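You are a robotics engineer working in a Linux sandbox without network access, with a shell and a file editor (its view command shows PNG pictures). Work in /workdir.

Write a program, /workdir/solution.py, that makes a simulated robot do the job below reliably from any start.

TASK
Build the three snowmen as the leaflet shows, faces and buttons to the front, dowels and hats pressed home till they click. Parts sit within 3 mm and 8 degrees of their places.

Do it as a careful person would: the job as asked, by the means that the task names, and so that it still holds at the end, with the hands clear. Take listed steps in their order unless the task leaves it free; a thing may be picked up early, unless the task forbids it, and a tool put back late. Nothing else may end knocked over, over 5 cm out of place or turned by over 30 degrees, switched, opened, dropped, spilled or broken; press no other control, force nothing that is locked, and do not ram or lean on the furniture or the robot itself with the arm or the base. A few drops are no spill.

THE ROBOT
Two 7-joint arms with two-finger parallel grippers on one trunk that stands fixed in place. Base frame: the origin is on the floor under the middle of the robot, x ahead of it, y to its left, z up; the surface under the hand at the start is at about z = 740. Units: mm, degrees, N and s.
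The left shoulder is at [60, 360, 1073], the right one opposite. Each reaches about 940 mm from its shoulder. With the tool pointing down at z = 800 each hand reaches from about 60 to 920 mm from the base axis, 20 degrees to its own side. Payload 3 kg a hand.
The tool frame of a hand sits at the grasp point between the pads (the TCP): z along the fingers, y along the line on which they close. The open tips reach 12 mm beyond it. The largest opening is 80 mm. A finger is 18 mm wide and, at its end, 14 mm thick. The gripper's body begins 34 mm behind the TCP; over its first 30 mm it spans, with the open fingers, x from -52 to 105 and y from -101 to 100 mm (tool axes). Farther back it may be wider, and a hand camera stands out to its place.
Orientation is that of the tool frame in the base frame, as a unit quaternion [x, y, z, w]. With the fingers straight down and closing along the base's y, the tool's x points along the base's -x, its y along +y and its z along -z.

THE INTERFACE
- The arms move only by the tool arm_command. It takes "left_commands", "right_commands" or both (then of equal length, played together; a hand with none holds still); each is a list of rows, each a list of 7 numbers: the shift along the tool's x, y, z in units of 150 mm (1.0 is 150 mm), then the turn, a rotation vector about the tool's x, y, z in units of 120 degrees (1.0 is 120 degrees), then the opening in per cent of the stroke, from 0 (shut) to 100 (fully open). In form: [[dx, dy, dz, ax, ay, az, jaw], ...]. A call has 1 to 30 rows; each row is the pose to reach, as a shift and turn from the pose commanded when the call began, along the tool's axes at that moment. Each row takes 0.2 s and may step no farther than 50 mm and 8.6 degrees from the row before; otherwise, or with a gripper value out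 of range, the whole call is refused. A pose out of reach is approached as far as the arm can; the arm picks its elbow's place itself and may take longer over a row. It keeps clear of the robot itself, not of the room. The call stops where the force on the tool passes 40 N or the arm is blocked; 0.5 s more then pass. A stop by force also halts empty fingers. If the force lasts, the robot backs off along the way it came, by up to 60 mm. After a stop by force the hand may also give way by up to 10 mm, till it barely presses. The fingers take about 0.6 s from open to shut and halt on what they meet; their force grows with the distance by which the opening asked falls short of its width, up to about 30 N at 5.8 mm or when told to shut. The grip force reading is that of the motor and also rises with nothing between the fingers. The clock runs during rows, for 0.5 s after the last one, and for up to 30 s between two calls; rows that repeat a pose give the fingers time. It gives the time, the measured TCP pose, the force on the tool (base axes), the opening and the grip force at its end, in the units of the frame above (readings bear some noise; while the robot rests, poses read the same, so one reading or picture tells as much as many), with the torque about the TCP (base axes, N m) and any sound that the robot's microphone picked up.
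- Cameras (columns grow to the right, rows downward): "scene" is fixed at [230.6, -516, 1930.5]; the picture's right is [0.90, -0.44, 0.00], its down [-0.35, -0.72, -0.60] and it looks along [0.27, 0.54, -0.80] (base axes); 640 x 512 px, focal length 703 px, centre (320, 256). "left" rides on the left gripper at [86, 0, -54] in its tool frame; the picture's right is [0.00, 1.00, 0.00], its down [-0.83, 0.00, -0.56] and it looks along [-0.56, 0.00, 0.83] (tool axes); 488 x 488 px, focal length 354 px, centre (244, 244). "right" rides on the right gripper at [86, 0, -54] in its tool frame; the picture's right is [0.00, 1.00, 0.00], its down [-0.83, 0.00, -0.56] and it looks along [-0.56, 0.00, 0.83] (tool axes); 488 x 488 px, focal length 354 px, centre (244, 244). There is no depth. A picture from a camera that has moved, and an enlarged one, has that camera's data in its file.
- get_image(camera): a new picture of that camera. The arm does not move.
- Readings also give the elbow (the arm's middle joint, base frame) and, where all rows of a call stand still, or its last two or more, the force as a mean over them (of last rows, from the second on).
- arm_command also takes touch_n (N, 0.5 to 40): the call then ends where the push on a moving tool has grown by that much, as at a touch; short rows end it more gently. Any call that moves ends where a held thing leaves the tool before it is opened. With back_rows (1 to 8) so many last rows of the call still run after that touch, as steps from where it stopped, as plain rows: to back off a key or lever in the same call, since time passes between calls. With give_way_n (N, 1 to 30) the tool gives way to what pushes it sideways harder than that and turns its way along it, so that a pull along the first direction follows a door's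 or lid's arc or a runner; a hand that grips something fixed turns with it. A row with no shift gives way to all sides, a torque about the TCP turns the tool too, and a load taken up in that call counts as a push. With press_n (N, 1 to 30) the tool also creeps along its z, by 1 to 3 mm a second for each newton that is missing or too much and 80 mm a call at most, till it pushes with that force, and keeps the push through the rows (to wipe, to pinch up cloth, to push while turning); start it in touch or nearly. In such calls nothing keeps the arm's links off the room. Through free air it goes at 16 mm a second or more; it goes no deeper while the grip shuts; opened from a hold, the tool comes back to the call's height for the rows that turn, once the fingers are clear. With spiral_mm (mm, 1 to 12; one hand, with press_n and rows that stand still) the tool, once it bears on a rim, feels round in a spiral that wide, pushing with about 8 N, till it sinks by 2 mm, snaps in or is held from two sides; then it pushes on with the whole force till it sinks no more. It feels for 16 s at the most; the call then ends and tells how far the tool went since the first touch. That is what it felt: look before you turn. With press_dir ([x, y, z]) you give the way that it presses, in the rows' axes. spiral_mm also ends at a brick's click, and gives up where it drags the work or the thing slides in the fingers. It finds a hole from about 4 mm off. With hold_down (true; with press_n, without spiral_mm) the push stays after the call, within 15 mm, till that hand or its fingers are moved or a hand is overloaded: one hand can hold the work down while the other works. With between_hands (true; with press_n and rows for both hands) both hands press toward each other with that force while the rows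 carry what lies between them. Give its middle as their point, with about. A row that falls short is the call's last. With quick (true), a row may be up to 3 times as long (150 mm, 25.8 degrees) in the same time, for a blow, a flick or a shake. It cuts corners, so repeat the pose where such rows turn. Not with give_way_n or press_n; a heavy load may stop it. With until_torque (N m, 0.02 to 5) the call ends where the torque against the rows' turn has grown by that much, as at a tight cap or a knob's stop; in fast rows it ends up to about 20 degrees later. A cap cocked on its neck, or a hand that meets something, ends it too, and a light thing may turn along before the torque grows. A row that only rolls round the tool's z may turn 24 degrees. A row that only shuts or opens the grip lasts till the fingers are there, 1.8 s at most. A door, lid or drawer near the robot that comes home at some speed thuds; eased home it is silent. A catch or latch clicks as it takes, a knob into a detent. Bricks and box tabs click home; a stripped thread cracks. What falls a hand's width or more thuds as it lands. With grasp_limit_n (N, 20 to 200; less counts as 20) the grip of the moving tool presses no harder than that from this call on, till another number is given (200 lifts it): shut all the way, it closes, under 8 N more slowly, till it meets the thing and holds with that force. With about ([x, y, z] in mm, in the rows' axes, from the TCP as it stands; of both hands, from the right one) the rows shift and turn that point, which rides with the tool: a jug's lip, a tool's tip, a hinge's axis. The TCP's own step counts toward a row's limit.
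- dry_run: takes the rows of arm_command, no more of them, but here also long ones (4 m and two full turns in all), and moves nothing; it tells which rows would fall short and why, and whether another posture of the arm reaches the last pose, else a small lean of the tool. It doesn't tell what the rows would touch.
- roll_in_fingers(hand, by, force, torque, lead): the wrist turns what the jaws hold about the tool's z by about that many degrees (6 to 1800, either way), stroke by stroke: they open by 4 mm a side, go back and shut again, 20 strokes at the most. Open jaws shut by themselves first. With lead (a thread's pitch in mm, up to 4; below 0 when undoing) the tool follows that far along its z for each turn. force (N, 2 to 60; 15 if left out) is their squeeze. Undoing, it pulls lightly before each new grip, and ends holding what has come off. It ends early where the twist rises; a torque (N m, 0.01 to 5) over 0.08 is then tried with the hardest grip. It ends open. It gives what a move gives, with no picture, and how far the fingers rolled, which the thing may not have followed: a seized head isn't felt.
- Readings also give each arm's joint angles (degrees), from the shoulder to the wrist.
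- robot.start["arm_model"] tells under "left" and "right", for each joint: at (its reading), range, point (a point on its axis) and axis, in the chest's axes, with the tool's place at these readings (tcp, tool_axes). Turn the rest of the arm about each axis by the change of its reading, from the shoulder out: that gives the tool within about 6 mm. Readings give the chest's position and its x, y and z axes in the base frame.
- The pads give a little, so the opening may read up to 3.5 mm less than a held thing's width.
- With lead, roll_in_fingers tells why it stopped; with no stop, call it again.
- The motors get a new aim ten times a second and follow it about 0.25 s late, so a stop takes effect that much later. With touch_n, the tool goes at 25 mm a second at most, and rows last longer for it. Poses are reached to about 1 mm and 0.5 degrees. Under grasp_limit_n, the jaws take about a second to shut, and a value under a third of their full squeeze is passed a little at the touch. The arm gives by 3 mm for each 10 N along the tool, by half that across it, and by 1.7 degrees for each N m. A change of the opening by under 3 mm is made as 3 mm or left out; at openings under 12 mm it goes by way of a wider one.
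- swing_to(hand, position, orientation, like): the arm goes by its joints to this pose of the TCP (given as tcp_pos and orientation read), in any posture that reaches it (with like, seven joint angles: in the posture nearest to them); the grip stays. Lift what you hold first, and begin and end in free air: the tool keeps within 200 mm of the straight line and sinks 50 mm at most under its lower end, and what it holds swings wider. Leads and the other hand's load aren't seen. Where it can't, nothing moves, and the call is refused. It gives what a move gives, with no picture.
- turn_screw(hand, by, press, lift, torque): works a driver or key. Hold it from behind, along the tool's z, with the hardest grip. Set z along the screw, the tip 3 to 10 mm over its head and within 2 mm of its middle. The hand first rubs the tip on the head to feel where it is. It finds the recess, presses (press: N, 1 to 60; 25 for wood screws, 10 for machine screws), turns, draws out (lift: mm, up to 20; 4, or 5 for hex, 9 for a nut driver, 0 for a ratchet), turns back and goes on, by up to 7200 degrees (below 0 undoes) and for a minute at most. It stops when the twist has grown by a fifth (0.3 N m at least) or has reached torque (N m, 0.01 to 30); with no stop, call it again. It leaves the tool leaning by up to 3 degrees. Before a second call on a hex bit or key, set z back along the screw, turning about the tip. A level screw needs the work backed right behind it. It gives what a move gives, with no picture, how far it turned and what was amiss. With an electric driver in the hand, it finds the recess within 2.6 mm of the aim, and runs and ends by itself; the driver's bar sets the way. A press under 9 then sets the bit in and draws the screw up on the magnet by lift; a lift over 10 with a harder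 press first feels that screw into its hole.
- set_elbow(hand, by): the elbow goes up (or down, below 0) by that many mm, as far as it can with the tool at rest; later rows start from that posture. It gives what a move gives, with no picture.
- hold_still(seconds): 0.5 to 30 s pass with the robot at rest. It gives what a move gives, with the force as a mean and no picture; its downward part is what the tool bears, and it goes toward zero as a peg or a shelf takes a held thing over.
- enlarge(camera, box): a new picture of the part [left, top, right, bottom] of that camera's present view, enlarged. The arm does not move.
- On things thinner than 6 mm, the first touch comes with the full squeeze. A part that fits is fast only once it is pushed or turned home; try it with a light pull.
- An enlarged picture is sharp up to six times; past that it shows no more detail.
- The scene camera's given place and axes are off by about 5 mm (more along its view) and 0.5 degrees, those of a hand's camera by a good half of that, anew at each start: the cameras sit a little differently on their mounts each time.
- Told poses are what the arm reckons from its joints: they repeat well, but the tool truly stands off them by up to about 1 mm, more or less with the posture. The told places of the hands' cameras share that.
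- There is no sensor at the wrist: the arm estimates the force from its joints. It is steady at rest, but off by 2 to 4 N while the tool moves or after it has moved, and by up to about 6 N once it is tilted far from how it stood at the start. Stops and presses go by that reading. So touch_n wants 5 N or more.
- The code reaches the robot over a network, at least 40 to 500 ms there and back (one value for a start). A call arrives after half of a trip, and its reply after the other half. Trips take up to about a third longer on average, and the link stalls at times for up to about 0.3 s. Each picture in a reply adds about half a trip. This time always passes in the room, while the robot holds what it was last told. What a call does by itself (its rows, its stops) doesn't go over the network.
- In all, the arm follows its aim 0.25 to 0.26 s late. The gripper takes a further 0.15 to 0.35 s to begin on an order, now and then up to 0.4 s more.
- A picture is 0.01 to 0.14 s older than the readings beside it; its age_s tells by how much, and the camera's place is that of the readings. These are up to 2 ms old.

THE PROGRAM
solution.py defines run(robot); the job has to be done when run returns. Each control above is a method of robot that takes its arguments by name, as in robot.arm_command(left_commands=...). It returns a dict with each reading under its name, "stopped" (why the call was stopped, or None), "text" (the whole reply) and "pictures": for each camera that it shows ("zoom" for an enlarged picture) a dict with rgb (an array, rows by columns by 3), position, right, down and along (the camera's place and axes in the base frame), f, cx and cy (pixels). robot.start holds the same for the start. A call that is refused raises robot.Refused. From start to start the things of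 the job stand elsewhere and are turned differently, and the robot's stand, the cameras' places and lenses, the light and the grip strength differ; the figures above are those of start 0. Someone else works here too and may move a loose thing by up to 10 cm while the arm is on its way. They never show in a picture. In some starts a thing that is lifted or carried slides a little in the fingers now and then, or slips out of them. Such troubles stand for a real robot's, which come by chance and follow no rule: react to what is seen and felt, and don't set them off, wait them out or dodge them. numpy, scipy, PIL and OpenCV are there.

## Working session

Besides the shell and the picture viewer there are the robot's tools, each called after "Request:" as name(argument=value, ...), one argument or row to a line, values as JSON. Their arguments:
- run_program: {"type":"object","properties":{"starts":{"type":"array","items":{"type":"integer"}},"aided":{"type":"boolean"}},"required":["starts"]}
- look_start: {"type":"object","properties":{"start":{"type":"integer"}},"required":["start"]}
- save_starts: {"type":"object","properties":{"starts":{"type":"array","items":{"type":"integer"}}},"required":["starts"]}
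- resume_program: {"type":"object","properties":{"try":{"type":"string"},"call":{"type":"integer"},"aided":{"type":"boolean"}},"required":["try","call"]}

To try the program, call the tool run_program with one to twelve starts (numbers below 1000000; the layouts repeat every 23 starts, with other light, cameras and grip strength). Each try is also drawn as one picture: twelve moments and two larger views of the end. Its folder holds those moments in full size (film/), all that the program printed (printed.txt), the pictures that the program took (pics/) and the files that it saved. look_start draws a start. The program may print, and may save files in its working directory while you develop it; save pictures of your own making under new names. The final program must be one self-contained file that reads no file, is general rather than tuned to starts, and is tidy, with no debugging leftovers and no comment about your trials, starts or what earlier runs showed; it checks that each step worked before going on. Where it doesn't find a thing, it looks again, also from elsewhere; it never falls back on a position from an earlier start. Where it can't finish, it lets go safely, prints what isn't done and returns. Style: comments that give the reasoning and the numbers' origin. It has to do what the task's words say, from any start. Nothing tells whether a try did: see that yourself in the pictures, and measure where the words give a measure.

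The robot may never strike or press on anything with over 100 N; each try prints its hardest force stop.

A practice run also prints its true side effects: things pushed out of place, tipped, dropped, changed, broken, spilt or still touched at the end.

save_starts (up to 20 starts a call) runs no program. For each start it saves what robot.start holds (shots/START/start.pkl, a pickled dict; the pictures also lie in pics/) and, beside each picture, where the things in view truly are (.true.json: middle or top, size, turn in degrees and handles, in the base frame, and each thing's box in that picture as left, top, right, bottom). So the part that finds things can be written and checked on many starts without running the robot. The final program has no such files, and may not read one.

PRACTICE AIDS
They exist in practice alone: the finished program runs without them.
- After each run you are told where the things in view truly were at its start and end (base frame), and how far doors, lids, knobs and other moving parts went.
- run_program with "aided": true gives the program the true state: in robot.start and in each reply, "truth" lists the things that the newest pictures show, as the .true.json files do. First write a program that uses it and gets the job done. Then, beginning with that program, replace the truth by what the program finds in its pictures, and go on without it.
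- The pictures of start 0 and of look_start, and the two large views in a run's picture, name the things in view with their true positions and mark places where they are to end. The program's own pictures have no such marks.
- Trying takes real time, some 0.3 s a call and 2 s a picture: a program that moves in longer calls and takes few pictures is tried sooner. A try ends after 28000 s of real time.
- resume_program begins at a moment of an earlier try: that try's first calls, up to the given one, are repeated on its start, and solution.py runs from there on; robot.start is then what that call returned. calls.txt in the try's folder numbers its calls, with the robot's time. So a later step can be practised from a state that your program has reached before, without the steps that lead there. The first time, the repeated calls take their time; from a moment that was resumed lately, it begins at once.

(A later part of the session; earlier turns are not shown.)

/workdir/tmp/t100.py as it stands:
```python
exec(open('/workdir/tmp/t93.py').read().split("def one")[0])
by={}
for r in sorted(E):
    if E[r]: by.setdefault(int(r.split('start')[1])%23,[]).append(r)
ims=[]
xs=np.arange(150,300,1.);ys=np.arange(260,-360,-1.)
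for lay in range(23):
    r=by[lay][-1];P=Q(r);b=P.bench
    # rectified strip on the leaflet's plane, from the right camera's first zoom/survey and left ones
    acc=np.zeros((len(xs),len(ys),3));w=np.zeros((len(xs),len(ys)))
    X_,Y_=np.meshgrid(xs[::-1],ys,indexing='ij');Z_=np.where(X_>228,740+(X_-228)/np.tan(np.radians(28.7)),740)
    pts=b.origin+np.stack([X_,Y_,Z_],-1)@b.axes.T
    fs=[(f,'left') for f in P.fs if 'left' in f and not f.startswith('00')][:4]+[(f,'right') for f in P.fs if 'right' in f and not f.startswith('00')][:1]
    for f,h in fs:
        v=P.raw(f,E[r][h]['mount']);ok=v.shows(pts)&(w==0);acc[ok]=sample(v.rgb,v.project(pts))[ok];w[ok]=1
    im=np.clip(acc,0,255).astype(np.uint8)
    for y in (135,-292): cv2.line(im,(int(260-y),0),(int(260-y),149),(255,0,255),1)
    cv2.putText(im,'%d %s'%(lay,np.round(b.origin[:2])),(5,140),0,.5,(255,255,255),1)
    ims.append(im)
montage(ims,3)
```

```bash
cd /workdir; cat src/d_vision.py; cat src/00_head.py
```

```text
# ---------------------------------------------------------------- pictures

# Tones as (log red/green, log blue/green), which shade changes little; lit and shaded samples of each.
TONES = {
    'white': [(0.04, -0.06), (0.09, -0.16), (-0.07, -0.06)],
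    'wood': [(0.18, -0.36), (0.25, -0.50), (0.33, -0.66), (0.37, -0.43), (0.47, -0.55), (0.30, -0.30)],
    'mat': [(-0.41, -0.22), (-0.48, -0.02), (-0.27, -0.16)],
    'red': [(0.55, -0.04), (0.75, -0.05), (0.95, -0.15), (0.72, -0.22)],
    'green': [(-0.28, -0.43), (-0.22, -0.65), (-0.40, -0.55), (-0.17, -0.36)],
    'blue': [(-0.30, 0.35), (-0.16, 0.20), (-0.45, 0.50)],
    'orange': [(0.60, -0.72), (0.75, -0.70), (0.72, -0.95)],
}
NEUTRAL = np.full(3, 200.0)         # a white part in full light
BOARD_TINT = (1.21, 1.0, 0.70)      # the work board's colour beside that of a white part
BOARD_GREEN = 165.0                 # its brightness in the light for which the limits below were measured


def sample(image, uv):
    """The image's values at pixel positions (..., 2), interpolated."""
    flat = np.ascontiguousarray(uv.reshape(-1, uv.shape[-2], 2), np.float32)
    values = cv2.remap(image, flat, None, cv2.INTER_LINEAR, borderMode=cv2.BORDER_REPLICATE)
    return values.reshape(uv.shape[:-1] + image.shape[2:])


class View:
    """A picture, its camera, and what each pixel seems to be made of."""

    def __init__(self, picture, mount=np.zeros(6), white=NEUTRAL):
        self.f = picture['f']
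        self.centre = np.array([picture['cx'], picture['cy']]) - 0.5
        self.told = np.array(picture['position']), Rotation.from_matrix(
            np.column_stack([picture['right'], picture['down'], picture['along']])).as_matrix()
        self.remount(mount)
        raw = cv2.GaussianBlur(picture['rgb'].astype(np.float32), (0, 0), 0.9)
        self.rgb = raw * np.float32(NEUTRAL / white)
        self.size = np.array(self.rgb.shape[1::-1])
        self.robot = np.zeros(self.rgb.shape[:2], np.uint8)      # pixels that the robot hides
        self.hide(np.zeros((0, 4)))
        log = np.log(self.rgb + 2)
        a, b = log[..., 0] - log[..., 1], log[..., 2] - log[..., 1]
        # Beads and wood may clip at 255, first in red and then in green, which falsifies their tones.
        # They are put back on the line from white to wood, and the blue tells where on it.
        b = np.where(raw[..., 1] > 248, np.where((b > -0.08) | (raw[..., 2] > 240), -0.06, -0.36), b).astype(a.dtype)
        a = np.where(raw[..., :2].max(axis=2) > 248, np.maximum(a, 0.02 - b / 2), a)
        apart = {name: np.min([(a - ta) ** 2 + (b - tb) ** 2 for ta, tb in tones], axis=0)
                 for name, tones in TONES.items()}
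        nearest = np.min(list(apart.values()), axis=0)
        like = {name: np.exp((nearest - d) / 0.02) for name, d in apart.items()}
        total = sum(like.values())
        self.share = {name: value / total for name, value in like.items()}
        # Black parts read 25 to 60 where the white fingers read 200; shaded beads and wood are brighter.
        self.light = log.max(axis=2)
        self.share['white'] *= expit((self.light - np.log(62)) / 0.13)
        # A bright camera lifts an eye above that, but not above a third of the bead beside it.
        limit = np.maximum(np.log(62), cv2.dilate(self.light, np.ones((31, 31))) - 1)
        self.share['black'] = expit((limit - self.light) / 0.13) * (1 - sum(self.share[name] for name in COLOURS))
        # A hat is grey: the dark base and the shadows have over 16 more red than blue, and the mat over 9
        # more green than red. Where it is quite grey, as on its lit top, it reads up to 100.
        red, green, blue = np.moveaxis(self.rgb, 2, 0)
        grey = expit((14 - np.abs(red - blue - 2)) / 2) * expit((9 - green + red) / 1.5)
        limit = np.clip(65 * np.exp(3 * (0.15 - a + b)), 60, 100)
        self.share['hat'] = grey * expit((np.log(limit) - self.light) / 0.13)

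    def remount(self, mount):
        """Applies the mount's error: a shift (mm) and a turn (degrees) in the camera's own axes."""
        position, axes = self.told
        self.eye = position + axes @ mount[:3]
        self.axes = axes @ Rotation.from_rotvec(mount[3:], degrees=True).as_matrix()

    def project(self, points):
        local = (points - self.eye) @ self.axes
        return self.centre + self.f * local[..., :2] / np.maximum(local[..., 2:], 1)

    def ray(self, uv):
        uv = (np.asarray(uv, float) - self.centre) / self.f
        return unit(np.concatenate([uv, np.ones_like(uv[..., :1])], axis=-1) @ self.axes.T)

    def at_height(self, uv, z):
        ray = self.ray(uv)
        return self.eye + ray * (z - self.eye[2]) / np.minimum(ray[..., 2:], -1e-3)

    def pixel(self, point):
        """Size of a pixel (mm) at that point."""
        return (point - self.eye) @ self.axes[:, 2] / self.f

    def discs(self, image, balls, values):
        """Fills the outlines of spheres, the nearer ones last."""
        local = (balls[:, :3] - self.eye) @ self.axes
        distance = np.linalg.norm(local, axis=1)
        for i in np.argsort(-distance):
            if local[i, 2] > max(balls[i, 3], 0.3 * distance[i]):
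                radius = self.f * balls[i, 3] * distance[i] / local[i, 2] ** 2
                middle = np.rint(self.project(balls[i, :3])).astype(int).tolist()
                cv2.circle(image, middle, int(radius + 1), float(values[i]), -1)

    def hide(self, balls):
        """From now on, what lies behind these spheres counts as hidden."""
        self.front = np.full(self.robot.shape, np.inf, np.float32)
        self.discs(self.front, balls, np.linalg.norm(balls[:, :3] - self.eye, axis=1) - 0.7 * balls[:, 3])
        self.front[self.robot > 0] = 0

    def shows(self, points):
        """Which points fall in the picture and aren't hidden."""
        uv = np.rint(self.project(points)).astype(int)
        inside = ((uv >= 1) & (uv < self.size - 1)).all(axis=-1)
        uv = np.clip(uv, 0, self.size - 1)
        return inside & (self.front[uv[..., 1], uv[..., 0]] > np.linalg.norm(points - self.eye, axis=-1))

    def blobs(self, material, within=True):
        """The patches of a material, each as an array of its pixels' positions."""
        count, labels, stats, _ = cv2.connectedComponentsWithStats(
            ((self.share[material] > 0.5) & (self.robot == 0) & within).astype(np.uint8))
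        return [np.argwhere(labels[top:top + rows, left:left + columns] == label)[:, ::-1] + (left, top)
                for label, (left, top, columns, rows, area) in enumerate(stats) if label and area >= 6]

    def paint(self, image, points, value):
        """Fills the convex outline of the points; returns the indices of its corners."""
        uv = np.clip(self.project(points), -5000, 5000).astype(np.float32)
        corners = cv2.convexHull(uv, returnPoints=False)[:, 0]
        cv2.fillConvexPoly(image, np.rint(uv[corners] * 8).astype(np.int32), value, shift=3)
        return corners

    def draw(self, pieces, p, R):
        """The pieces from far to near, a picture of their numbers (from 1), and their outlines in space."""
        eye = R[:, 2] @ (self.eye - p)
        pieces = sorted(pieces, key=lambda piece: -abs(eye - np.clip(eye, *piece.span)))
        labels, loops = np.zeros_like(self.robot), []
        for label, piece in enumerate(pieces, 1):
            points = p + piece.points @ R.T
            corners = self.paint(labels, points, label)
            loops.append(points[np.append(corners, corners[0])])
        return pieces, labels, loops

    def match(self, pieces, p, R):
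        """How much of the part is in sight, and how much of that has the part's colours (0 to 1 each)."""
        pieces, labels, _ = self.draw(pieces, p, R)
        shown, shares = [], []
        for label, piece in enumerate(pieces, 1):
            if piece.material:
                points = p + piece.points @ R.T
                shown.append(self.shows(points).mean())
                share = self.share[piece.material][
                    (labels == label) & (self.front > np.linalg.norm(points.mean(axis=0) - self.eye))]
                # The root of the area gives a small piece, such as a hat's band, its say.
                shares.append((share.sum() / max(len(share), 1), np.sqrt(len(share)) + 1e-6))
        return np.mean(shown), np.average([share for share, _ in shares], weights=[size for _, size in shares])

    def cover(self, pieces, p, R):
        """By how many square mm the part's colours outweigh all others inside its outline."""
        pieces, labels, _ = self.draw(pieces, p, R)
        labels *= self.front > np.linalg.norm(p - self.eye)
        return self.pixel(p) ** 2 * sum((2 * self.share[piece.material][labels == label] - 1).sum()
                                        for label, piece in enumerate(pieces, 1))

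    def outline(self, pieces, p, R, count=64):
        """Per piece: its material, points on its visible outline, and their outward normals across the view."""
        pieces, labels, loops = self.draw(pieces, p, R)
        materials = np.array(['nothing'] + [str(piece.material) for piece in pieces])
        step = max(0.6, 1.5 * self.pixel(p))
        for label, (piece, loop) in enumerate(zip(pieces, loops), 1):
            run = np.append(0, np.cumsum(np.linalg.norm(np.diff(self.project(loop), axis=0), axis=1)))
            at = (np.arange(count)[:, None] + [0.5, 0.3, 0.7]) * run[-1] / count
            points, before, after = np.stack([np.interp(at.T, run, column) for column in loop.T], axis=-1)
            normals = unit(np.cross(after - before, points - self.eye))
            normals *= np.sign(np.sum(normals * (points - loop.mean(axis=0))))
            sides = points + np.array([-step, step])[:, None, None] * normals
            uv = np.clip(np.rint(self.project(sides)).astype(int), 0, self.size - 1)
            inner, outer = labels[uv[..., 1], uv[..., 0]]
            keep = self.shows(sides).all(axis=0) & (inner == label) & (materials[outer] != materials[label])
            if keep.any():
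                yield piece.material, points[keep], normals[keep]

    def edges(self, material, points, normals, reach):
        """How far along each normal the picture's edge lies, and how clear it is (0 to 1).

        An edge counts where the material ends. Of any other, such as bare wood on wood, only its step in tone shows.
        """
        pixel = self.pixel(points.mean(axis=0))
        reach = max(reach, 2.5 * pixel)
        step = max(0.7 * pixel, reach / 16)
        n = int(np.ceil(reach / step))
        offsets = np.arange(-n - 3, n + 4) * step
        uv = self.project(points[:, None] + offsets[:, None] * normals[:, None])
        rgb = sample(self.rgb, uv)
        slope = np.linalg.norm(rgb[:, 2:] - rgb[:, :-2], axis=2)
        if material in self.share:
            share = sample(self.share[material], uv)
            clear = np.clip((share[:, :-6] - share[:, 6:]) / 0.5, 0, 1)
        else:
            wide = np.linalg.norm(rgb[:, 5:-1] - rgb[:, 1:-5], axis=2) / (rgb[:, 3:-3].mean(axis=2) + 20)
            clear = np.clip(wide / 0.2, 0, 1)
        if material is None:
            # Bare wood is neither painted nor dark, unlike the ring and the hole right behind a dowel's foot.
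            paint = sum(sample(self.share[colour], uv[:, :-6]) for colour in COLOURS)
            clear *= (1 - paint) * expit((rgb[:, :-6].max(axis=2) - 45) / 6)
        score = clear * np.sqrt(slope[:, 2:-2]) * np.exp(-0.7 * (offsets[3:-3] / reach) ** 2)
        best, rows = score.argmax(axis=1), np.arange(len(points))
        near = slope[rows[:, None], best[:, None] + np.arange(5)]
        near = (near - near.min(axis=1, keepdims=True)) ** 2 + 1e-6
        return offsets[best + 3] + step * (near @ np.arange(-2, 3)) / near.sum(axis=1), clear[rows, best]


Fit = namedtuple('Fit', 'p R support swell')


def fit(pieces, p, R, views, reach=4.0, slack=(50, 50, 50), slack_axes=np.eye(3), tilt_slack=0.01,
        pivot=0.0, swell_slack=0.2):
    """Moves a part from pose (p, R) till its outline lies on the pictures' edges.

    The slacks tell how far the start is to be trusted: the place of the point `pivot` mm up its axis
    (mm along slack_axes), its tilt (degrees) and its size (mm). Returns the pose, the share of the
    outline that the pictures bear out, and by how much the outline is wider than the part's.
    """
    anchor, axis0, swell, support = p + pivot * R[:, 2], R[:, 2], 0.0, 0.0
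    for reach in reach * np.array([1, 0.7, 0.45, 0.3, 0.2]):
        rows, wanted, weights, good = [], [], [], []
        for view in views:
            tolerance = max(0.4, view.pixel(p))
            for material, points, normals in view.outline(pieces, p, R):
                offsets, clear = view.edges(material, points + swell * normals, normals, max(reach, 1.0))
                rows.append(np.column_stack([normals, np.radians(np.cross(points - p, normals)), 1 + 0 * clear]))
                wanted.append(offsets)
                weights.append(clear ** 2 * (0.4 / tolerance) ** 2)
                good.append(clear * (np.abs(offsets) < 1.5 * tolerance))
        if sum(map(len, rows)) < 12:
            return Fit(p, R, 0.0, 0.0)
        rows, wanted, weights = np.vstack(rows), np.concatenate(wanted), np.concatenate(weights)
        support = np.concatenate(good).mean()
        # The trust in the start, as further equations in the shift, the turn and the swell.
        prior = np.zeros((8, 7))
        prior[:3, :6] = slack_axes.T @ np.hstack([np.eye(3), np.radians(np.cross(np.eye(3), pivot * R[:, 2]).T)])
        prior[3:7, 3:], prior[7, 3:6] = np.eye(4), R[:, 2]
        pull = np.r_[(anchor - p - pivot * R[:, 2]) @ slack_axes, np.degrees(np.cross(R[:, 2], axis0)), -swell, 0]
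        trust = 1 / np.r_[slack, [tilt_slack] * 3, swell_slack, 0.1]
        prior, pull, change = prior * trust[:, None], pull * trust, np.zeros(7)
        for scale in np.maximum(np.array([1, 0.5, 0.25, 0.25]) * reach, 0.7):
            # Errors along an outline are alike, so a point counts as one of 0.7 mm, not of 0.1 mm.
            w = weights / (1 + ((wanted - rows @ change) / scale) ** 2) ** 2 / 0.7 ** 2
            change = np.linalg.solve(rows.T @ (w[:, None] * rows) + prior.T @ prior,
                                     rows.T @ (w * wanted) + prior.T @ pull)
        p, swell = p + change[:3], swell + change[6]
        R = Rotation.from_rotvec(change[3:6], degrees=True).as_matrix() @ R
    return Fit(p, R, support, swell)
"""Builds the three bead snowmen of the leaflet.

Order (the leaflet's): dowels, balls, bellies, scarves, heads, hats, each colour on its own socket.
Every part is found in the hand cameras' pictures, taken with a grasp that a collision model shows
to be free both where the part lies and where it goes, measured again in the fingers, set in place
and checked. A part that lies the wrong way for that is first set down better on a free spot.
Units: mm, degrees, N.
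"""
from collections import namedtuple
from contextlib import suppress
from copy import copy
from itertools import product

import cv2
import numpy as np
from scipy.optimize import least_squares
from scipy.sparse.csgraph import dijkstra
from scipy.spatial import ConvexHull
from scipy.spatial.distance import cdist
from scipy.spatial.transform import Rotation
from scipy.special import expit

X, Y, Z = np.eye(3)


# ---------------------------------------------------------------- geometry
```

```bash
cd /workdir; cat src/h_job.py | sed -n 330,640p; grep -n "OBSTACLES" src/*.py
```

```text
        else:
            raise Trouble('no spot on the table is free')
        thing.p, self.focus = np.append(thing.p[:2], p[2]), p
        self.release(arm, gap, choice.rise)
        thing.hint, thing.expected = thing.R[:, 0], thing.R if thing.oriented else None
        thing.examined, thing.pixel, thing.moves = False, np.inf, thing.moves + 1

    # ---- building

    def sight_guide(self, arm, play):
        """Measures the part in the fingers and what it goes onto in one picture, so that the camera's errors cancel.

        Returns the mouth of the socket or the tip of the dowel, and the direction of the way in.
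        """
        bench, thing = self.bench, arm.held
        colour = thing.shape.colour
        view = arm.view()
        self.gauge_hold(arm, view, play)
        if thing.shape.kind == 'dowel':
            arm.line(*arm.holding(bench.socket(colour) + (10 - thing.shape.low) * Z, upright(thing.R)))
            view = arm.view(bench.socket(colour) + 5 * Z, 24)
            self.gauge_hold(arm, view, 0)
            view.hide(bench.balls())
            ring = find_socket(view, colour, bench.socket(colour))
            # Where the fingers hide the ring, its place from the calibration has to do.
            return ring.p if ring.support > 0.4 else bench.socket(colour), Z
        # The scarf has the tip's colour and lies behind it, so the two are measured as one.
        stack = bench.stack(colour)
        dowel, pieces = stack[0], stack[0].shape.pieces[1:]
        if thing.shape.kind == 'head':
            pieces = pieces + [piece.raised(stack[-1].p[2] - dowel.p[2]) for piece in stack[-1].shape.pieces]
        view.hide(bench.balls([dowel, stack[-1]] if thing.shape.kind == 'head' else [dowel]))
        result = fit(pieces, dowel.p, dowel.R, [view], 4.0, (0.4, 0.4, 0.5), tilt_slack=play, pivot=dowel.shape.low)
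        if view.match(pieces, result.p, result.R)[1] < 0.5:
            raise Trouble('its dowel is not to be seen')
        dowel.p, dowel.R = result.p, result.R
        return dowel.p + dowel.shape.high * dowel.R[:, 2], dowel.R[:, 2]

    def enter(self, arm, gap):
        """Brings the held part onto its dowel, or the dowel into its socket."""
        thing = arm.held
        shape, (seat, front) = thing.shape, self.bench.seat(thing.shape)
        # Dowels and hats go in by 7 mm before they bind; the others go deeper than a misjudged hold could feign.
        depth = 6 if shape.clicks else 13
        for play in 0.9, 2.0, 4.0:
            choice = self.approach(arm, on_its_seat, gap)
            mouth, axis = self.sight_guide(arm, play)
            R = align(Z, axis) @ (front if shape.is_bead else upright(thing.R))
            entry = mouth - shape.low * axis
            arm.line(*arm.holding(entry + max(thing.p[2] - entry[2], 5) * axis, R))
            arm.feel(*arm.holding(entry - depth * axis, R), pace=2)
            if arm.has_lost():
                raise Trouble('it has slipped out')
            if shape.is_soft:
                self.gauge_hold(arm, arm.view())        # it would slide in the light grip before a touch is felt
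            # A scarf that has caught on the tip is never lifted off again, as it would pull the base up.
            if self.bench.engaged(thing, 3 if shape.is_soft else depth - 4):
                return
            # It stands on the rim: up again, and a new look.
            arm.line(*arm.holding(entry + (seat[2] + choice.rise - entry[2]) * Z, R))
        raise Trouble('it does not go in')

    def settle(self, arm, gap):
        """Takes an engaged part down to its seat and lets go.

        A dowel has 2 degrees of play in its socket and stays as it is pushed, so each part sets it upright anew.
        """
        thing = arm.held
        shape, (seat, front) = thing.shape, self.bench.seat(thing.shape)
        R = front if shape.is_bead else upright(thing.R)

        def centre():
            arm.line(*arm.holding(np.append(seat[:2], thing.p[2]), R))

        if shape.clicks:
            centre()
            # The arm yields 0.6 mm for each newton, so a press has to aim well beyond the seat. The second
            # one goes so far that the palm takes over if a dowel slides in the fingers.
            for beyond, force in (20, 20), (45 if shape.kind == 'dowel' else 25, 30):
                if not thing.clicked and not arm.has_lost():
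                    reply = arm.line(*arm.holding(seat - beyond * Z, R), pace=2, touch_n=force)
                    thing.clicked = 'snap' in reply['text']
            centre()
        else:
            arm.feel(*arm.holding(seat - 1.5 * Z, R), force=8, pace=5)
            if thing.p[2] > seat[2] + 3 and not shape.is_soft:
                arm.line(*arm.holding(seat - 6 * Z, R), pace=5, touch_n=16)
        self.release(arm, gap, rise_from(self.bench, shape, seat) + max(0, seat[2] - thing.p[2]))
        thing.p, thing.R, self.focus = seat, R, seat
        for dowel in self.bench.stack(shape.colour)[:1]:
            dowel.p, dowel.R = self.bench.seat(dowel.shape)

    def inspect(self, thing, arms):
        """Looks whether a part is on its snowman, and how it sits. Returns what is amiss, if anything."""
        bench, shape = self.bench, thing.shape
        (seat, front), stack = bench.seat(shape), [thing] + bench.stack(shape.colour)
        # From some 35 degrees above its front, a part stands against the board and not against the white leaflet.
        arm = self.face(seat, (-20, 0, 20), (25, 35, 45), (170, 220, 280), arms, shape.radius, stack,
                        toll=lambda sight: angle(sight, front[:, 0] + 0.7 * Z) / 6)
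        # A scarf may hang anywhere up to the dowel's tip, and askew.
        heights = range(0, 50 if shape.is_soft else 15, 7)
        view = arm.view(seat + heights[-1] / 2 * Z, shape.radius + 16 + heights[-1] / 2)
        view.hide(bench.balls(stack))
        fits = [fit(shape.pieces, seat + up * Z, upright(thing.R), [view], 4.0, (0.7, 0.7, 5), pivot=shape.low,
                    tilt_slack=0.01 if shape.is_bead else 3 + up / 4) for up in heights]
        alike = [view.match(shape.pieces, result.p, result.R)[1] for result in fits]
        best = int(np.argmax([result.support + share - up / 150 for result, share, up in zip(fits, alike, heights)]))
        if alike[best] < 0.55 or fits[best].support < 0.25:
            bench.things.remove(thing)
            return 'it is not on its snowman'
        thing.p, thing.R = fits[best].p, fits[best].R
        thing.named = thing.oriented = thing.examined = True
        high, turned = thing.p[2] - seat[2], 0.0
        if shape.is_bead:
            # A head's cheeks merge with the scarf and the dowel's tip.
            materials = ('black', 'orange') if shape.kind == 'head' else (shape.colour,)
            score, _, thing.R = read_marks([centred(view, thing)], thing, [shape], Z, 1.0, materials)[0]
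            thing.oriented = thing.examined = score > 0.3
            turned = np.linalg.norm(turn_between(thing.R, front)) if thing.oriented else 180
            # Beads slide freely, so one that seems a little high is only misjudged.
            if high < 5:
                thing.p, high = seat, 0.0
        # Well within what the task allows, to leave room for the error of this measure.
        if high > 2.2 or turned > 4:
            return f'it sits {high:.1f} mm high and {turned:.0f} degrees turned'
        return None

    def lean_of(self, hat, arms):
        """How far (mm) a hat is off its socket's axis; the parts below it are off by less.

        Its brim is measured from above, from two sides so that the camera's errors cancel. Against the
        dark base it shows only by its tone, and a bead's outline may lie close beside it.
        """
        seat, stack = self.bench.seat(hat.shape)[0], [hat] + self.bench.stack(hat.shape.colour)
        brim, places, sides = [Piece('any', hat.shape.pieces[0].profile)], [], []

        def toll(sight):
            return 60 * (1 - sight[:, 2]) + sum(4 * unit(sight[:, :2]) @ side for side in sides)

        while len(places) < 2 and len(sides) < 4:
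            arm = self.face(seat, ALL_ROUND, (70, 78, 86), (170, 220), arms, skip=stack, toll=toll)
            view = arm.view(seat, hat.shape.radius + 10)
            view.hide(self.bench.balls(stack))
            sides.append(unit(view.eye[:2] - seat[:2]))
            result = max((fit(brim, seat + shift, np.eye(3), [view], 4.0, (5, 5, 0.5), swell_slack=0.4)
                          for shift in circle(2.5, 3)), key=lambda result: result.support)
            if result.support > 0.75:
                places.append(result.p)
        if not places:
            self.bench.things.remove(hat)
            raise Trouble('it is not on its snowman')
        hat.p = np.mean(places, axis=0)
        return np.linalg.norm((hat.p - seat)[:2])

    def fault(self, thing, arms):
        """What is amiss with a part on its snowman, if anything. A click tells better than a look that it is home."""
        amiss = None if thing.clicked else self.inspect(thing, arms)
        # Of the 3 mm allowed, half is left for the error of the measure; each try to right it leaves a little less.
        if not amiss and thing.shape.kind == 'hat' and self.lean_of(thing, arms) > 1.5 + 0.2 * thing.moves:
            amiss, thing.moves = 'the snowman leans', thing.moves + 1
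        return amiss

    def plan(self, thing, to_seat=True):
        """The first arm that has a free grasp, and that grasp."""
        for arm in self.arms_for(thing.p):
            self.park(arm.other)
            plan = plan_move(arm, thing, to_seat)
            if plan:
                return arm, plan
        return None, None

    def make_room(self, thing):
        """Where loose parts hem one in, sets aside that which is most in the way of the hand."""
        bench, everything = self.bench, self.bench.things
        loose = [other for other in everything
                 if other is not thing and other.shape.kind != 'dowel' and not bench.engaged(other)]
        bench.things = [other for other in everything if other not in loose]
        wish = plan_move(self.arms[0], thing) or plan_move(self.arms[1], thing)
        bench.things = everything

        def room(other):
            return bench.hand_room(wish.pick.p[None], wish.pick.R[None], wish.gap, set(everything) - {other})[0]

        for other in sorted(loose, key=room)[:3] if wish else []:
            if not other.examined and other.shape.is_bead:
                self.examine(other)
            arm, plan = self.plan(other, to_seat=False) if other in bench.things else (None, None)
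            if plan:
                self.grasp(arm, other, plan)
                self.lift(arm, plan.pick.rise)
                return self.set_down(arm, plan.gap)

    def advance(self, thing):
        """One grasp: the part goes to its seat, or to the table to be taken better."""
        bench, shape = self.bench, thing.shape
        arm, plan = self.plan(thing)
        if not plan:
            if thing.hemmed_in:
                self.make_room(thing)
            thing.examined, thing.pixel, thing.hemmed_in = False, np.inf, True
            self.survey(bench.local(thing.p)[:2], 240)
            raise Trouble('no grasp is free')
        # What is on its dowel already and only sits high or a little turned is put right where it is.
        seat, front = bench.seat(shape)
        turned = np.linalg.norm(turn_between(thing.R, front)) if shape.is_bead else 0
        in_place = bench.engaged(thing) and thing.oriented and turned < 40
        self.grasp(arm, thing, plan)
        if not in_place:
            self.lift(arm, plan.pick.rise)
            if plan.destination is on_the_table:
                return self.set_down(arm, plan.gap)
            self.enter(arm, plan.gap)
        elif shape.is_bead:
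            # Raised a little, it doesn't turn the bead below it.
            arm.line(arm.aim[0] + 3 * Z)
            arm.line(*arm.holding(thing.p, front))
        self.settle(arm, plan.gap)
        amiss = self.fault(thing, [arm, arm.other])
        # What should click and hasn't gets a second press, even if it looks to be home.
        if amiss or shape.clicks and not thing.clicked and not in_place:
            raise Trouble(amiss or 'it has not clicked')
        thing.built = True

    def put_back(self, arm, gap):
        """Takes the part back the way it came."""
        arm.swing(arm.pick.posture)
        arm.feel(arm.pick.p, arm.pick.R)
        self.release(arm, gap, arm.pick.rise)

    def empty_hand(self, arm):
        """After a trouble: notes it if the part has slipped out, and else sets it down."""
        thing, gap = arm.held, arm.gripped + 12
        for way_out in self.set_down, self.put_back, None:
            arm.read(self.robot.hold_still(seconds=1))
            thing.examined, thing.pixel, self.focus = False, np.inf, thing.p
            lost = arm.has_lost()
            if lost or self.bench.engaged(thing) or not way_out:
                if not lost:
                    arm.feel(arm.p - (thing.p[2] - self.bench.ground(thing.p) - thing.shape.stand(thing.R)) * Z)
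                self.bench.things.remove(self.release(arm, gap, HOVER))
                return
            try:
                return way_out(arm, gap)
            except Trouble as trouble:
                print(f'While setting down the {thing.shape.name}: {trouble}')

    def build(self, shape):
        """Brings a part to its seat, or checks that it still sits right. Returns whether it does."""
        bench, troubled = self.bench, False
        for _ in range(12):
            try:
                thing = bench.known(shape)
                if thing and thing.built:
                    amiss = self.fault(thing, self.arms)
                    thing.built = not amiss
                    if amiss:
                        raise Trouble(amiss)
                elif troubled and not thing:
                    # A part that has gone missing may have dropped onto its dowel.
                    thing = Thing(shape, *bench.seat(shape))
                    bench.things.append(thing)
                    thing.built = not self.inspect(thing, self.arms) and not shape.clicks
                thing, troubled = self.find(shape), False
                if not thing:
                    print(f'The {shape.name} is not to be found.')
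                    return False
                if not thing.built:
                    self.advance(thing)
                if thing.built:
                    return True
            except (Trouble, self.robot.Refused) as trouble:
                print(f'The {shape.name}: {trouble}')
                troubled = True
                for arm in self.arms:
                    if arm.held:
                        self.empty_hand(arm)
        return False

    def work(self):
        self.locate_base()
        self.leave_door(self.arms[1])
        for arm in self.arms:
            self.calibrate(arm)
            for spot in SURVEY[arm.side]:
                with suppress(Trouble):
                    self.survey(spot)
        # A part that can't be had is tried once more when the others of its kind are out of the way.
        for kind, colour in product(STEPS, 2 * COLOURS):
            stack = self.bench.stack(colour)
            # A bead is looked at again before it is covered, since it can't be turned after that.
            if len(stack) == STEPS.index(kind):
                if all(self.build(top.shape) for top in stack[-1:] if top.shape.is_bead):
                    self.build(SHAPES[kind, colour])
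        for hat in [thing for thing in self.bench.things if thing.built and thing.shape.kind == 'hat']:
            self.build(hat.shape)
        for arm in self.arms:
            self.park(arm)


def run(robot):
    job = Job(robot)
    try:
        job.work()
    except (Trouble, robot.Refused) as trouble:
        print(f'Stopped: {trouble}')
    built = [thing.shape for thing in job.bench.things if thing.built]
    missing = [shape.name for shape in SHAPES.values() if shape not in built]
    print('Not done: ' + ', '.join(missing) if missing else 'All three snowmen are built.')
src/c_world.py:41:OBSTACLES = [RACK, DOOR,
src/c_world.py:166:    def room(self, balls, boxes=SURFACES + OBSTACLES):
src/e_find.py:71:    for box in OBSTACLES:
src/e_find.py:223:            if min(between(balls, bench.balls())[0], bench.room(balls, OBSTACLES[1:])[0] + 6) > -4:
src/e_find.py:238:    return all(box.entry(bench.local(eye), ray) > np.linalg.norm(point - eye) - 15 for box in OBSTACLES)
src/f_arm.py:89:        room = np.min([box.distance(self.bench.local(wrist)) for box in OBSTACLES], axis=0)
src/g_plan.py:160:                  + [box.distance(bench.local(balls[:, 0, :3])) for box in OBSTACLES], axis=0)
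src/h_job.py:49:            hidden = -np.minimum(bench.room(cone, OBSTACLES), between(cone, bench.balls(skip)))
```

```bash
cd /workdir; python3 tmp/t100.py; python3 -c "
from PIL import Image; print(Image.open('tmp/g.png').size)"
```

```text
(1860, 1200)
```

View /workdir/tmp/g.png

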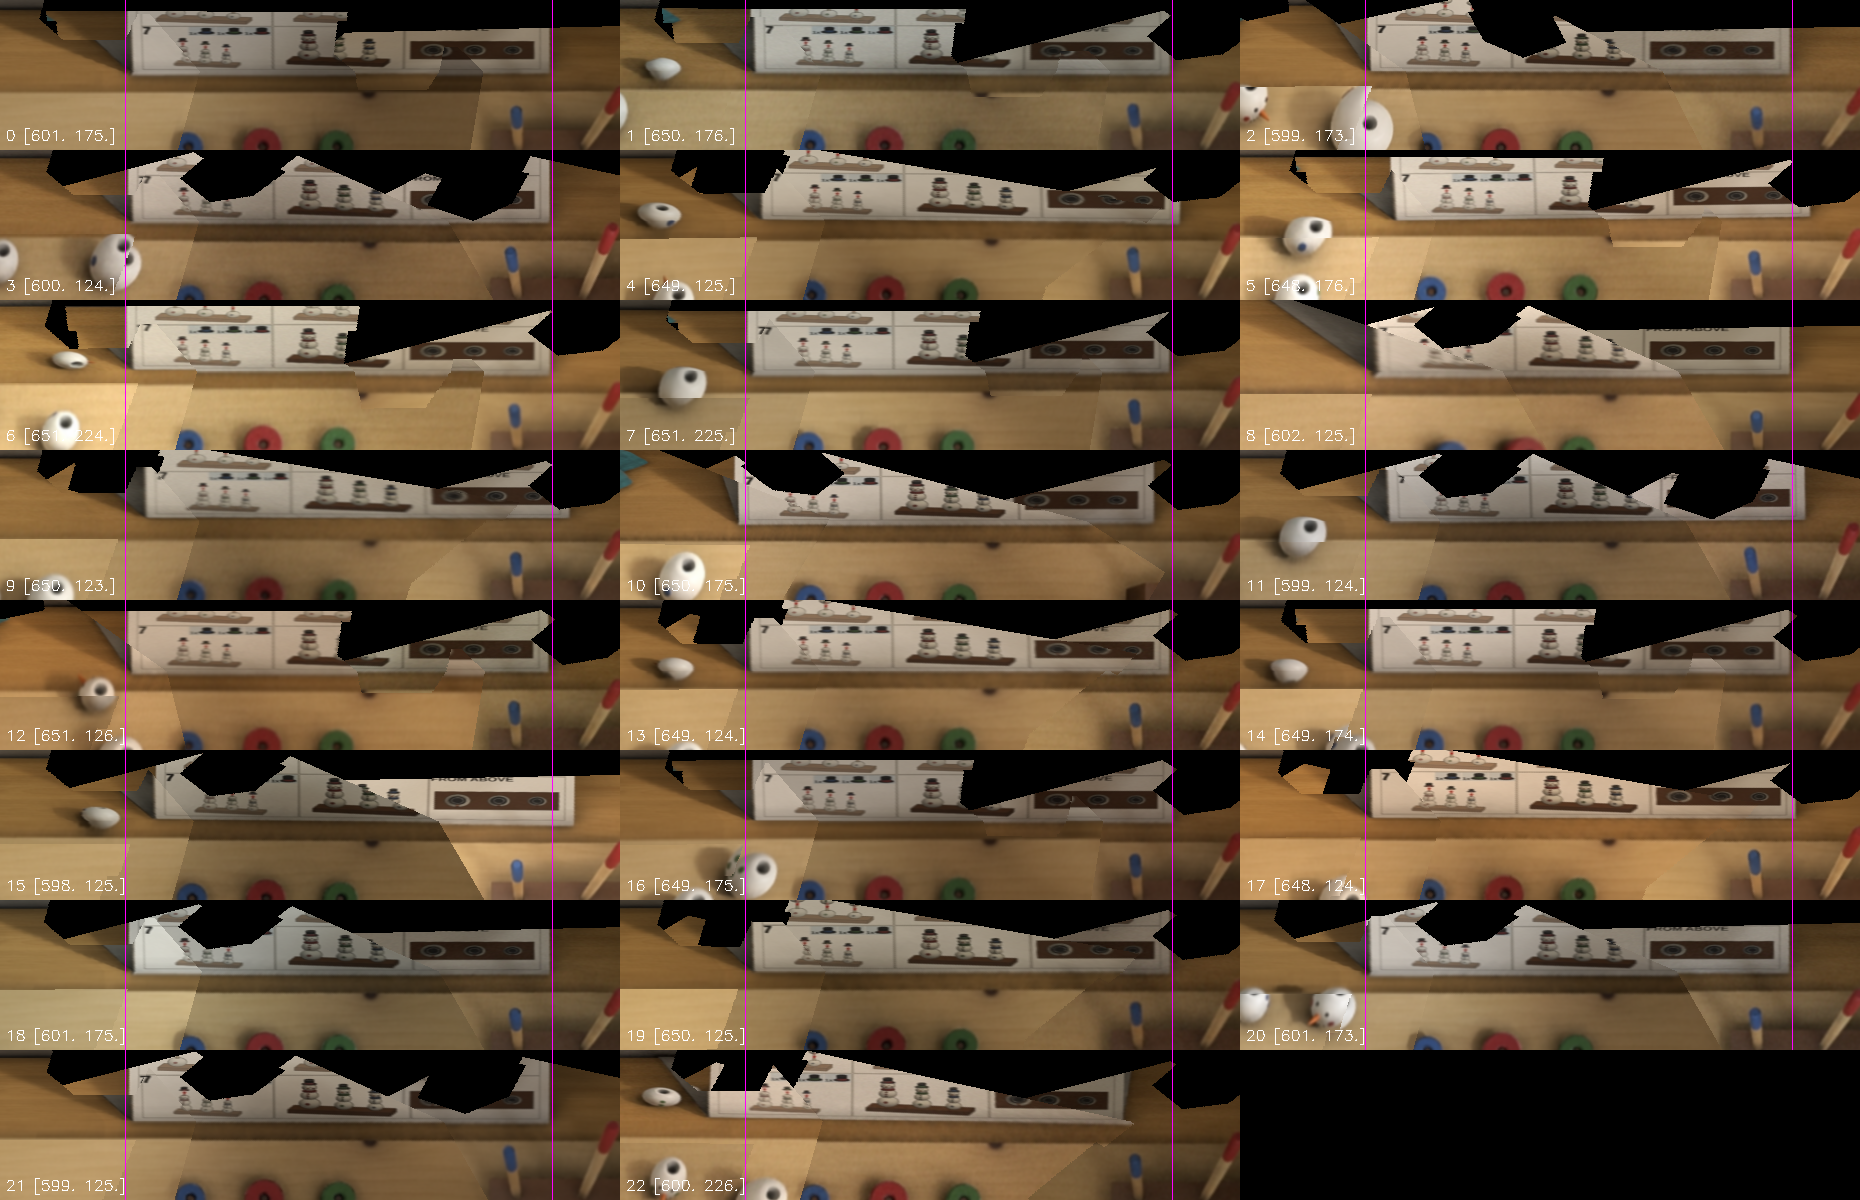

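```bash
cd /workdir; sed -n 60,82p src/e_find.py; sed -n 212,240p src/e_find.py; sed -n 78,95p src/f_arm.py; sed -n 152,165p src/g_plan.py; grep -n "def camera_poses" -A14 src/f_arm.py; grep -n "def view" -A22 src/f_arm.py; grep -n "\.room(" src/*.py; grep -n "def white_in" -B2 -A16 src/e_find.py
```

```text
    tint = np.median(board[board[:, 0] <= max(245, np.percentile(board[:, 0], 5))], axis=0)
    # Too bright a picture is toned down; a dark one may only show the arm's shadow, and is left as it is.
    return NEUTRAL * tint / tint[1] / BOARD_TINT * max(1, np.median(board[:, 1]) / BOARD_GREEN)


def open_table(view, bench):
    """Pixels that show the table, and no furniture, robot, painted ring or known part."""
    columns, rows = np.meshgrid(*(np.arange(1.5, size, 4) for size in view.size))
    uv = np.stack([columns, rows], axis=-1)
    rays, ground = view.ray(uv), view.at_height(uv, TABLE_TOP + 10)
    free = bench.on_table(ground) & (rays[..., 2] < -LEAST_DIP)
    for box in OBSTACLES:
        if box.middle[2] + box.half[2] > RACK_TOP:
            entry = box.entry(bench.local(view.eye), rays @ bench.axes, grown=6)
            free &= entry > np.linalg.norm(ground - view.eye, axis=-1)
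    free = cv2.resize(free.astype(np.uint8), view.size.tolist(), interpolation=cv2.INTER_NEAREST)
    balls = np.vstack([bench.balls()] + [(*bench.socket(colour), SOCKET_RING) for colour in COLOURS]) + (0, 0, 0, 2.5)
    view.discs(free, balls, np.zeros(len(balls)))
    for thing in bench.things:
        view.paint(free, thing.p + thing.shape.points @ thing.R.T, 0)
    return (free > 0) & (view.robot == 0)


        if alike < 0.35 or moved and result.support > 0.5:
            bench.things.remove(thing)
        elif result.support > 0.5:
            certain.append(thing)
            if pixel < 1.3 * thing.pixel or np.linalg.norm(result.p - thing.p) > 2 + 2 * pixel:
                thing.p, thing.R, thing.pixel = result.p, result.R, pixel
    for discover in (discover_standing_dowels, discover_upright, discover_beads):
        view.hide(bench.balls())
        for thing in filter(None, discover(bench, view, open_table(view, bench))):
            balls = thing.balls()[None]
            # Parts touch at most; one that would lie inside another, or in the furniture, is a false sighting.
            if min(between(balls, bench.balls())[0], bench.room(balls, OBSTACLES[1:])[0] + 6) > -4:
                twin = [other for other in bench.things if other.shape is thing.shape and thing.named and other.named]
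                if not any(other in certain or other.pixel < view.pixel(thing.p) / 2 for other in twin):
                    bench.things = [other for other in bench.things if other not in twin] + [thing]
                    thing.pixel = view.pixel(thing.p)
    for thing in bench.things:
        if not thing.oriented and thing.hint is None:
            view.hide(bench.balls([thing]))
            spots = [spot for colour in COLOURS + ('orange',) for spot in spots_on(view, thing, colour, 0.1)]
            thing.hint = unit(np.mean(spots, axis=0)) if spots else None


def in_sight(bench, eye, point):
    """Whether no furniture stands between."""
    ray = unit(point - eye) @ bench.axes
    return all(box.entry(bench.local(eye), ray) > np.linalg.norm(point - eye) - 15 for box in OBSTACLES)


        if self.held:
            balls = carried(carried(self.held.shape.balls, *self.hold), p, R)
            least += [self.bench.room(balls), between(balls, self.bench.balls([self.held]))]
        return np.min(least, axis=0)

    def reaches(self, p, R):
        """A quick first test of tool poses, by the wrist, which lies 207 mm behind the TCP.

        It has to be within the 807 mm that the arm's links add up to, and clear of the furniture.
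        """
        wrist = p - 207 * R[..., 2]
        room = np.min([box.distance(self.bench.local(wrist)) for box in OBSTACLES], axis=0)
        return (np.linalg.norm(wrist - self.chain.points[1], axis=-1) < 800) & (room > 60)

    def postures(self, p, R, way=()):
        """For each tool pose: a posture that reaches it, and its cost (inf if there is none).

        With `way`, a list of shifts from the poses, the tool has to pass all these places in straight
    """Places on the table with much room round them, near the base and the part; each with a toll."""
    bench = arm.bench
    x, y = grid(np.arange(-280, 100, 20), np.arange(-400, 440, 20))
    spots = bench.origin + np.column_stack([x, y, 0 * x]) @ bench.axes.T
    ground = bench.ground(spots[:, None] + circle(45, 8))
    spots[:, 2] = ground[:, 0]
    balls = np.column_stack([spots + 25 * Z, 0 * x])[:, None]
    room = np.min([cdist(balls[:, 0, :3], bench.balls([thing])[:, :3]).min(axis=1, initial=200)]
                  + [box.distance(bench.local(balls[:, 0, :3])) for box in OBSTACLES], axis=0)
    # Seen from above, the arm is handiest some 450 mm from its shoulder, and as far from the trunk at least.
    handy = np.abs(np.linalg.norm((spots - arm.chain.points[1])[:, :2], axis=1) - 450)
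    toll = (np.maximum(0, 130 - room) / 20) ** 2 + (handy / 100) ** 2 + np.linalg.norm(spots - thing.p, axis=1) / 300
    toll += (np.maximum(0, 480 - np.linalg.norm(spots[:, :2], axis=1)) / 30) ** 2
    toll[(np.ptp(ground, axis=1) > 0) | (room < 60)] = np.inf
304:    def camera_poses(self, point, azimuth, elevation, distance):
305-        """Tool poses whose camera looks at the point along these headings and dips; both ways up."""
306-        R = np.concatenate([hand_axes(azimuth + 180, elevation - 90 + CAMERA_LEAN),
307-                            hand_axes(azimuth, 90 - elevation + CAMERA_LEAN)])
308-        sight = np.tile(direction(azimuth, -elevation) * np.reshape(distance, (-1, 1)), (2, 1))
309-        return point - sight - R @ CAMERA_PLACE, R
280:    def view(self, point=None, radius=None):
281-        """A picture from this hand: the whole one, or one enlarged to show `radius` round a point."""
282-        if point is None:
283-            reply = self.robot.get_image(camera=self.side)
284-        else:
285-            lean = self.R @ turn(Y, -CAMERA_LEAN)
286-            local = (point - self.p - self.R @ CAMERA_PLACE) @ lean
287-            half = int(np.clip(354 * (radius + 4) / max(local[2], 1), 42, 244))
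288-            middle = np.clip(244 + 354 * np.array([local[1], -local[0]]) / max(local[2], 1), half, 488 - half)
289-            left, top = int(middle[0]) - half, int(middle[1]) - half
290-            reply = self.robot.enlarge(camera=self.side, box=[left, top, left + 2 * half, top + 2 * half])
291-        return self.seen(reply['pictures'][self.side if point is None else 'zoom'])
292-
293-    def seen(self, picture):
294-        """The camera is placed by the tool's reading, so that the arm's own small errors cancel in a grasp."""
295-        view = View(dict(picture, position=self.p + self.R @ CAMERA_PLACE), self.mount, self.white)
296-        for box in fingers(self.width):
297-            grown = box.middle + (box.grid() - box.middle) * (1 + 1.2 / box.half)
298-            view.paint(view.robot, self.p + grown @ self.R.T, 1)
299-        others = self.other.body()
300-        view.discs(view.robot, others, np.ones(len(others)))
301-        view.hide(self.bench.balls())
302-        return view
src/c_world.py:181:        least = self.room(carried(np.column_stack([points, np.zeros(len(points))]), p, R))
src/e_find.py:223:            if min(between(balls, bench.balls())[0], bench.room(balls, OBSTACLES[1:])[0] + 6) > -4:
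src/e_find.py:420:        rests = bench.room(balls, SURFACES)[0] > -5 and min(bench.room(balls)[0], between(balls, bench.balls())[0]) < 2
src/f_arm.py:70:        return np.minimum(self.bench.room(balls), between(balls, others)) - 15
src/f_arm.py:80:            least += [self.bench.room(balls), between(balls, self.bench.balls([self.held]))]
src/h_job.py:49:            hidden = -np.minimum(bench.room(cone, OBSTACLES), between(cone, bench.balls(skip)))
52-
53-
54:def white_in(views, bench):
55-    """How a camera sees white in this light. The board round the base tells, as it is lit like the parts."""
56-    x, y = grid((-95, -80, -65, 65, 80, 95), np.arange(-150, 150, 6))
57-    points = bench.origin + np.column_stack([x, y, BOARD_TOP + 0 * x]) @ bench.axes.T
58-    board = np.vstack([sample(view.rgb, view.project(points))[view.shows(points)] for view in views])
59-    # A bright camera clips the red at 255; then only the board's shaded patches keep their tint.
60-    tint = np.median(board[board[:, 0] <= max(245, np.percentile(board[:, 0], 5))], axis=0)
61-    # Too bright a picture is toned down; a dark one may only show the arm's shadow, and is left as it is.
62-    return NEUTRAL * tint / tint[1] / BOARD_TINT * max(1, np.median(board[:, 1]) / BOARD_GREEN)
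63-
64-
65-def open_table(view, bench):
66-    """Pixels that show the table, and no furniture, robot, painted ring or known part."""
67-    columns, rows = np.meshgrid(*(np.arange(1.5, size, 4) for size in view.size))
68-    uv = np.stack([columns, rows], axis=-1)
69-    rays, ground = view.ray(uv), view.at_height(uv, TABLE_TOP + 10)
70-    free = bench.on_table(ground) & (rays[..., 2] < -LEAST_DIP)
```

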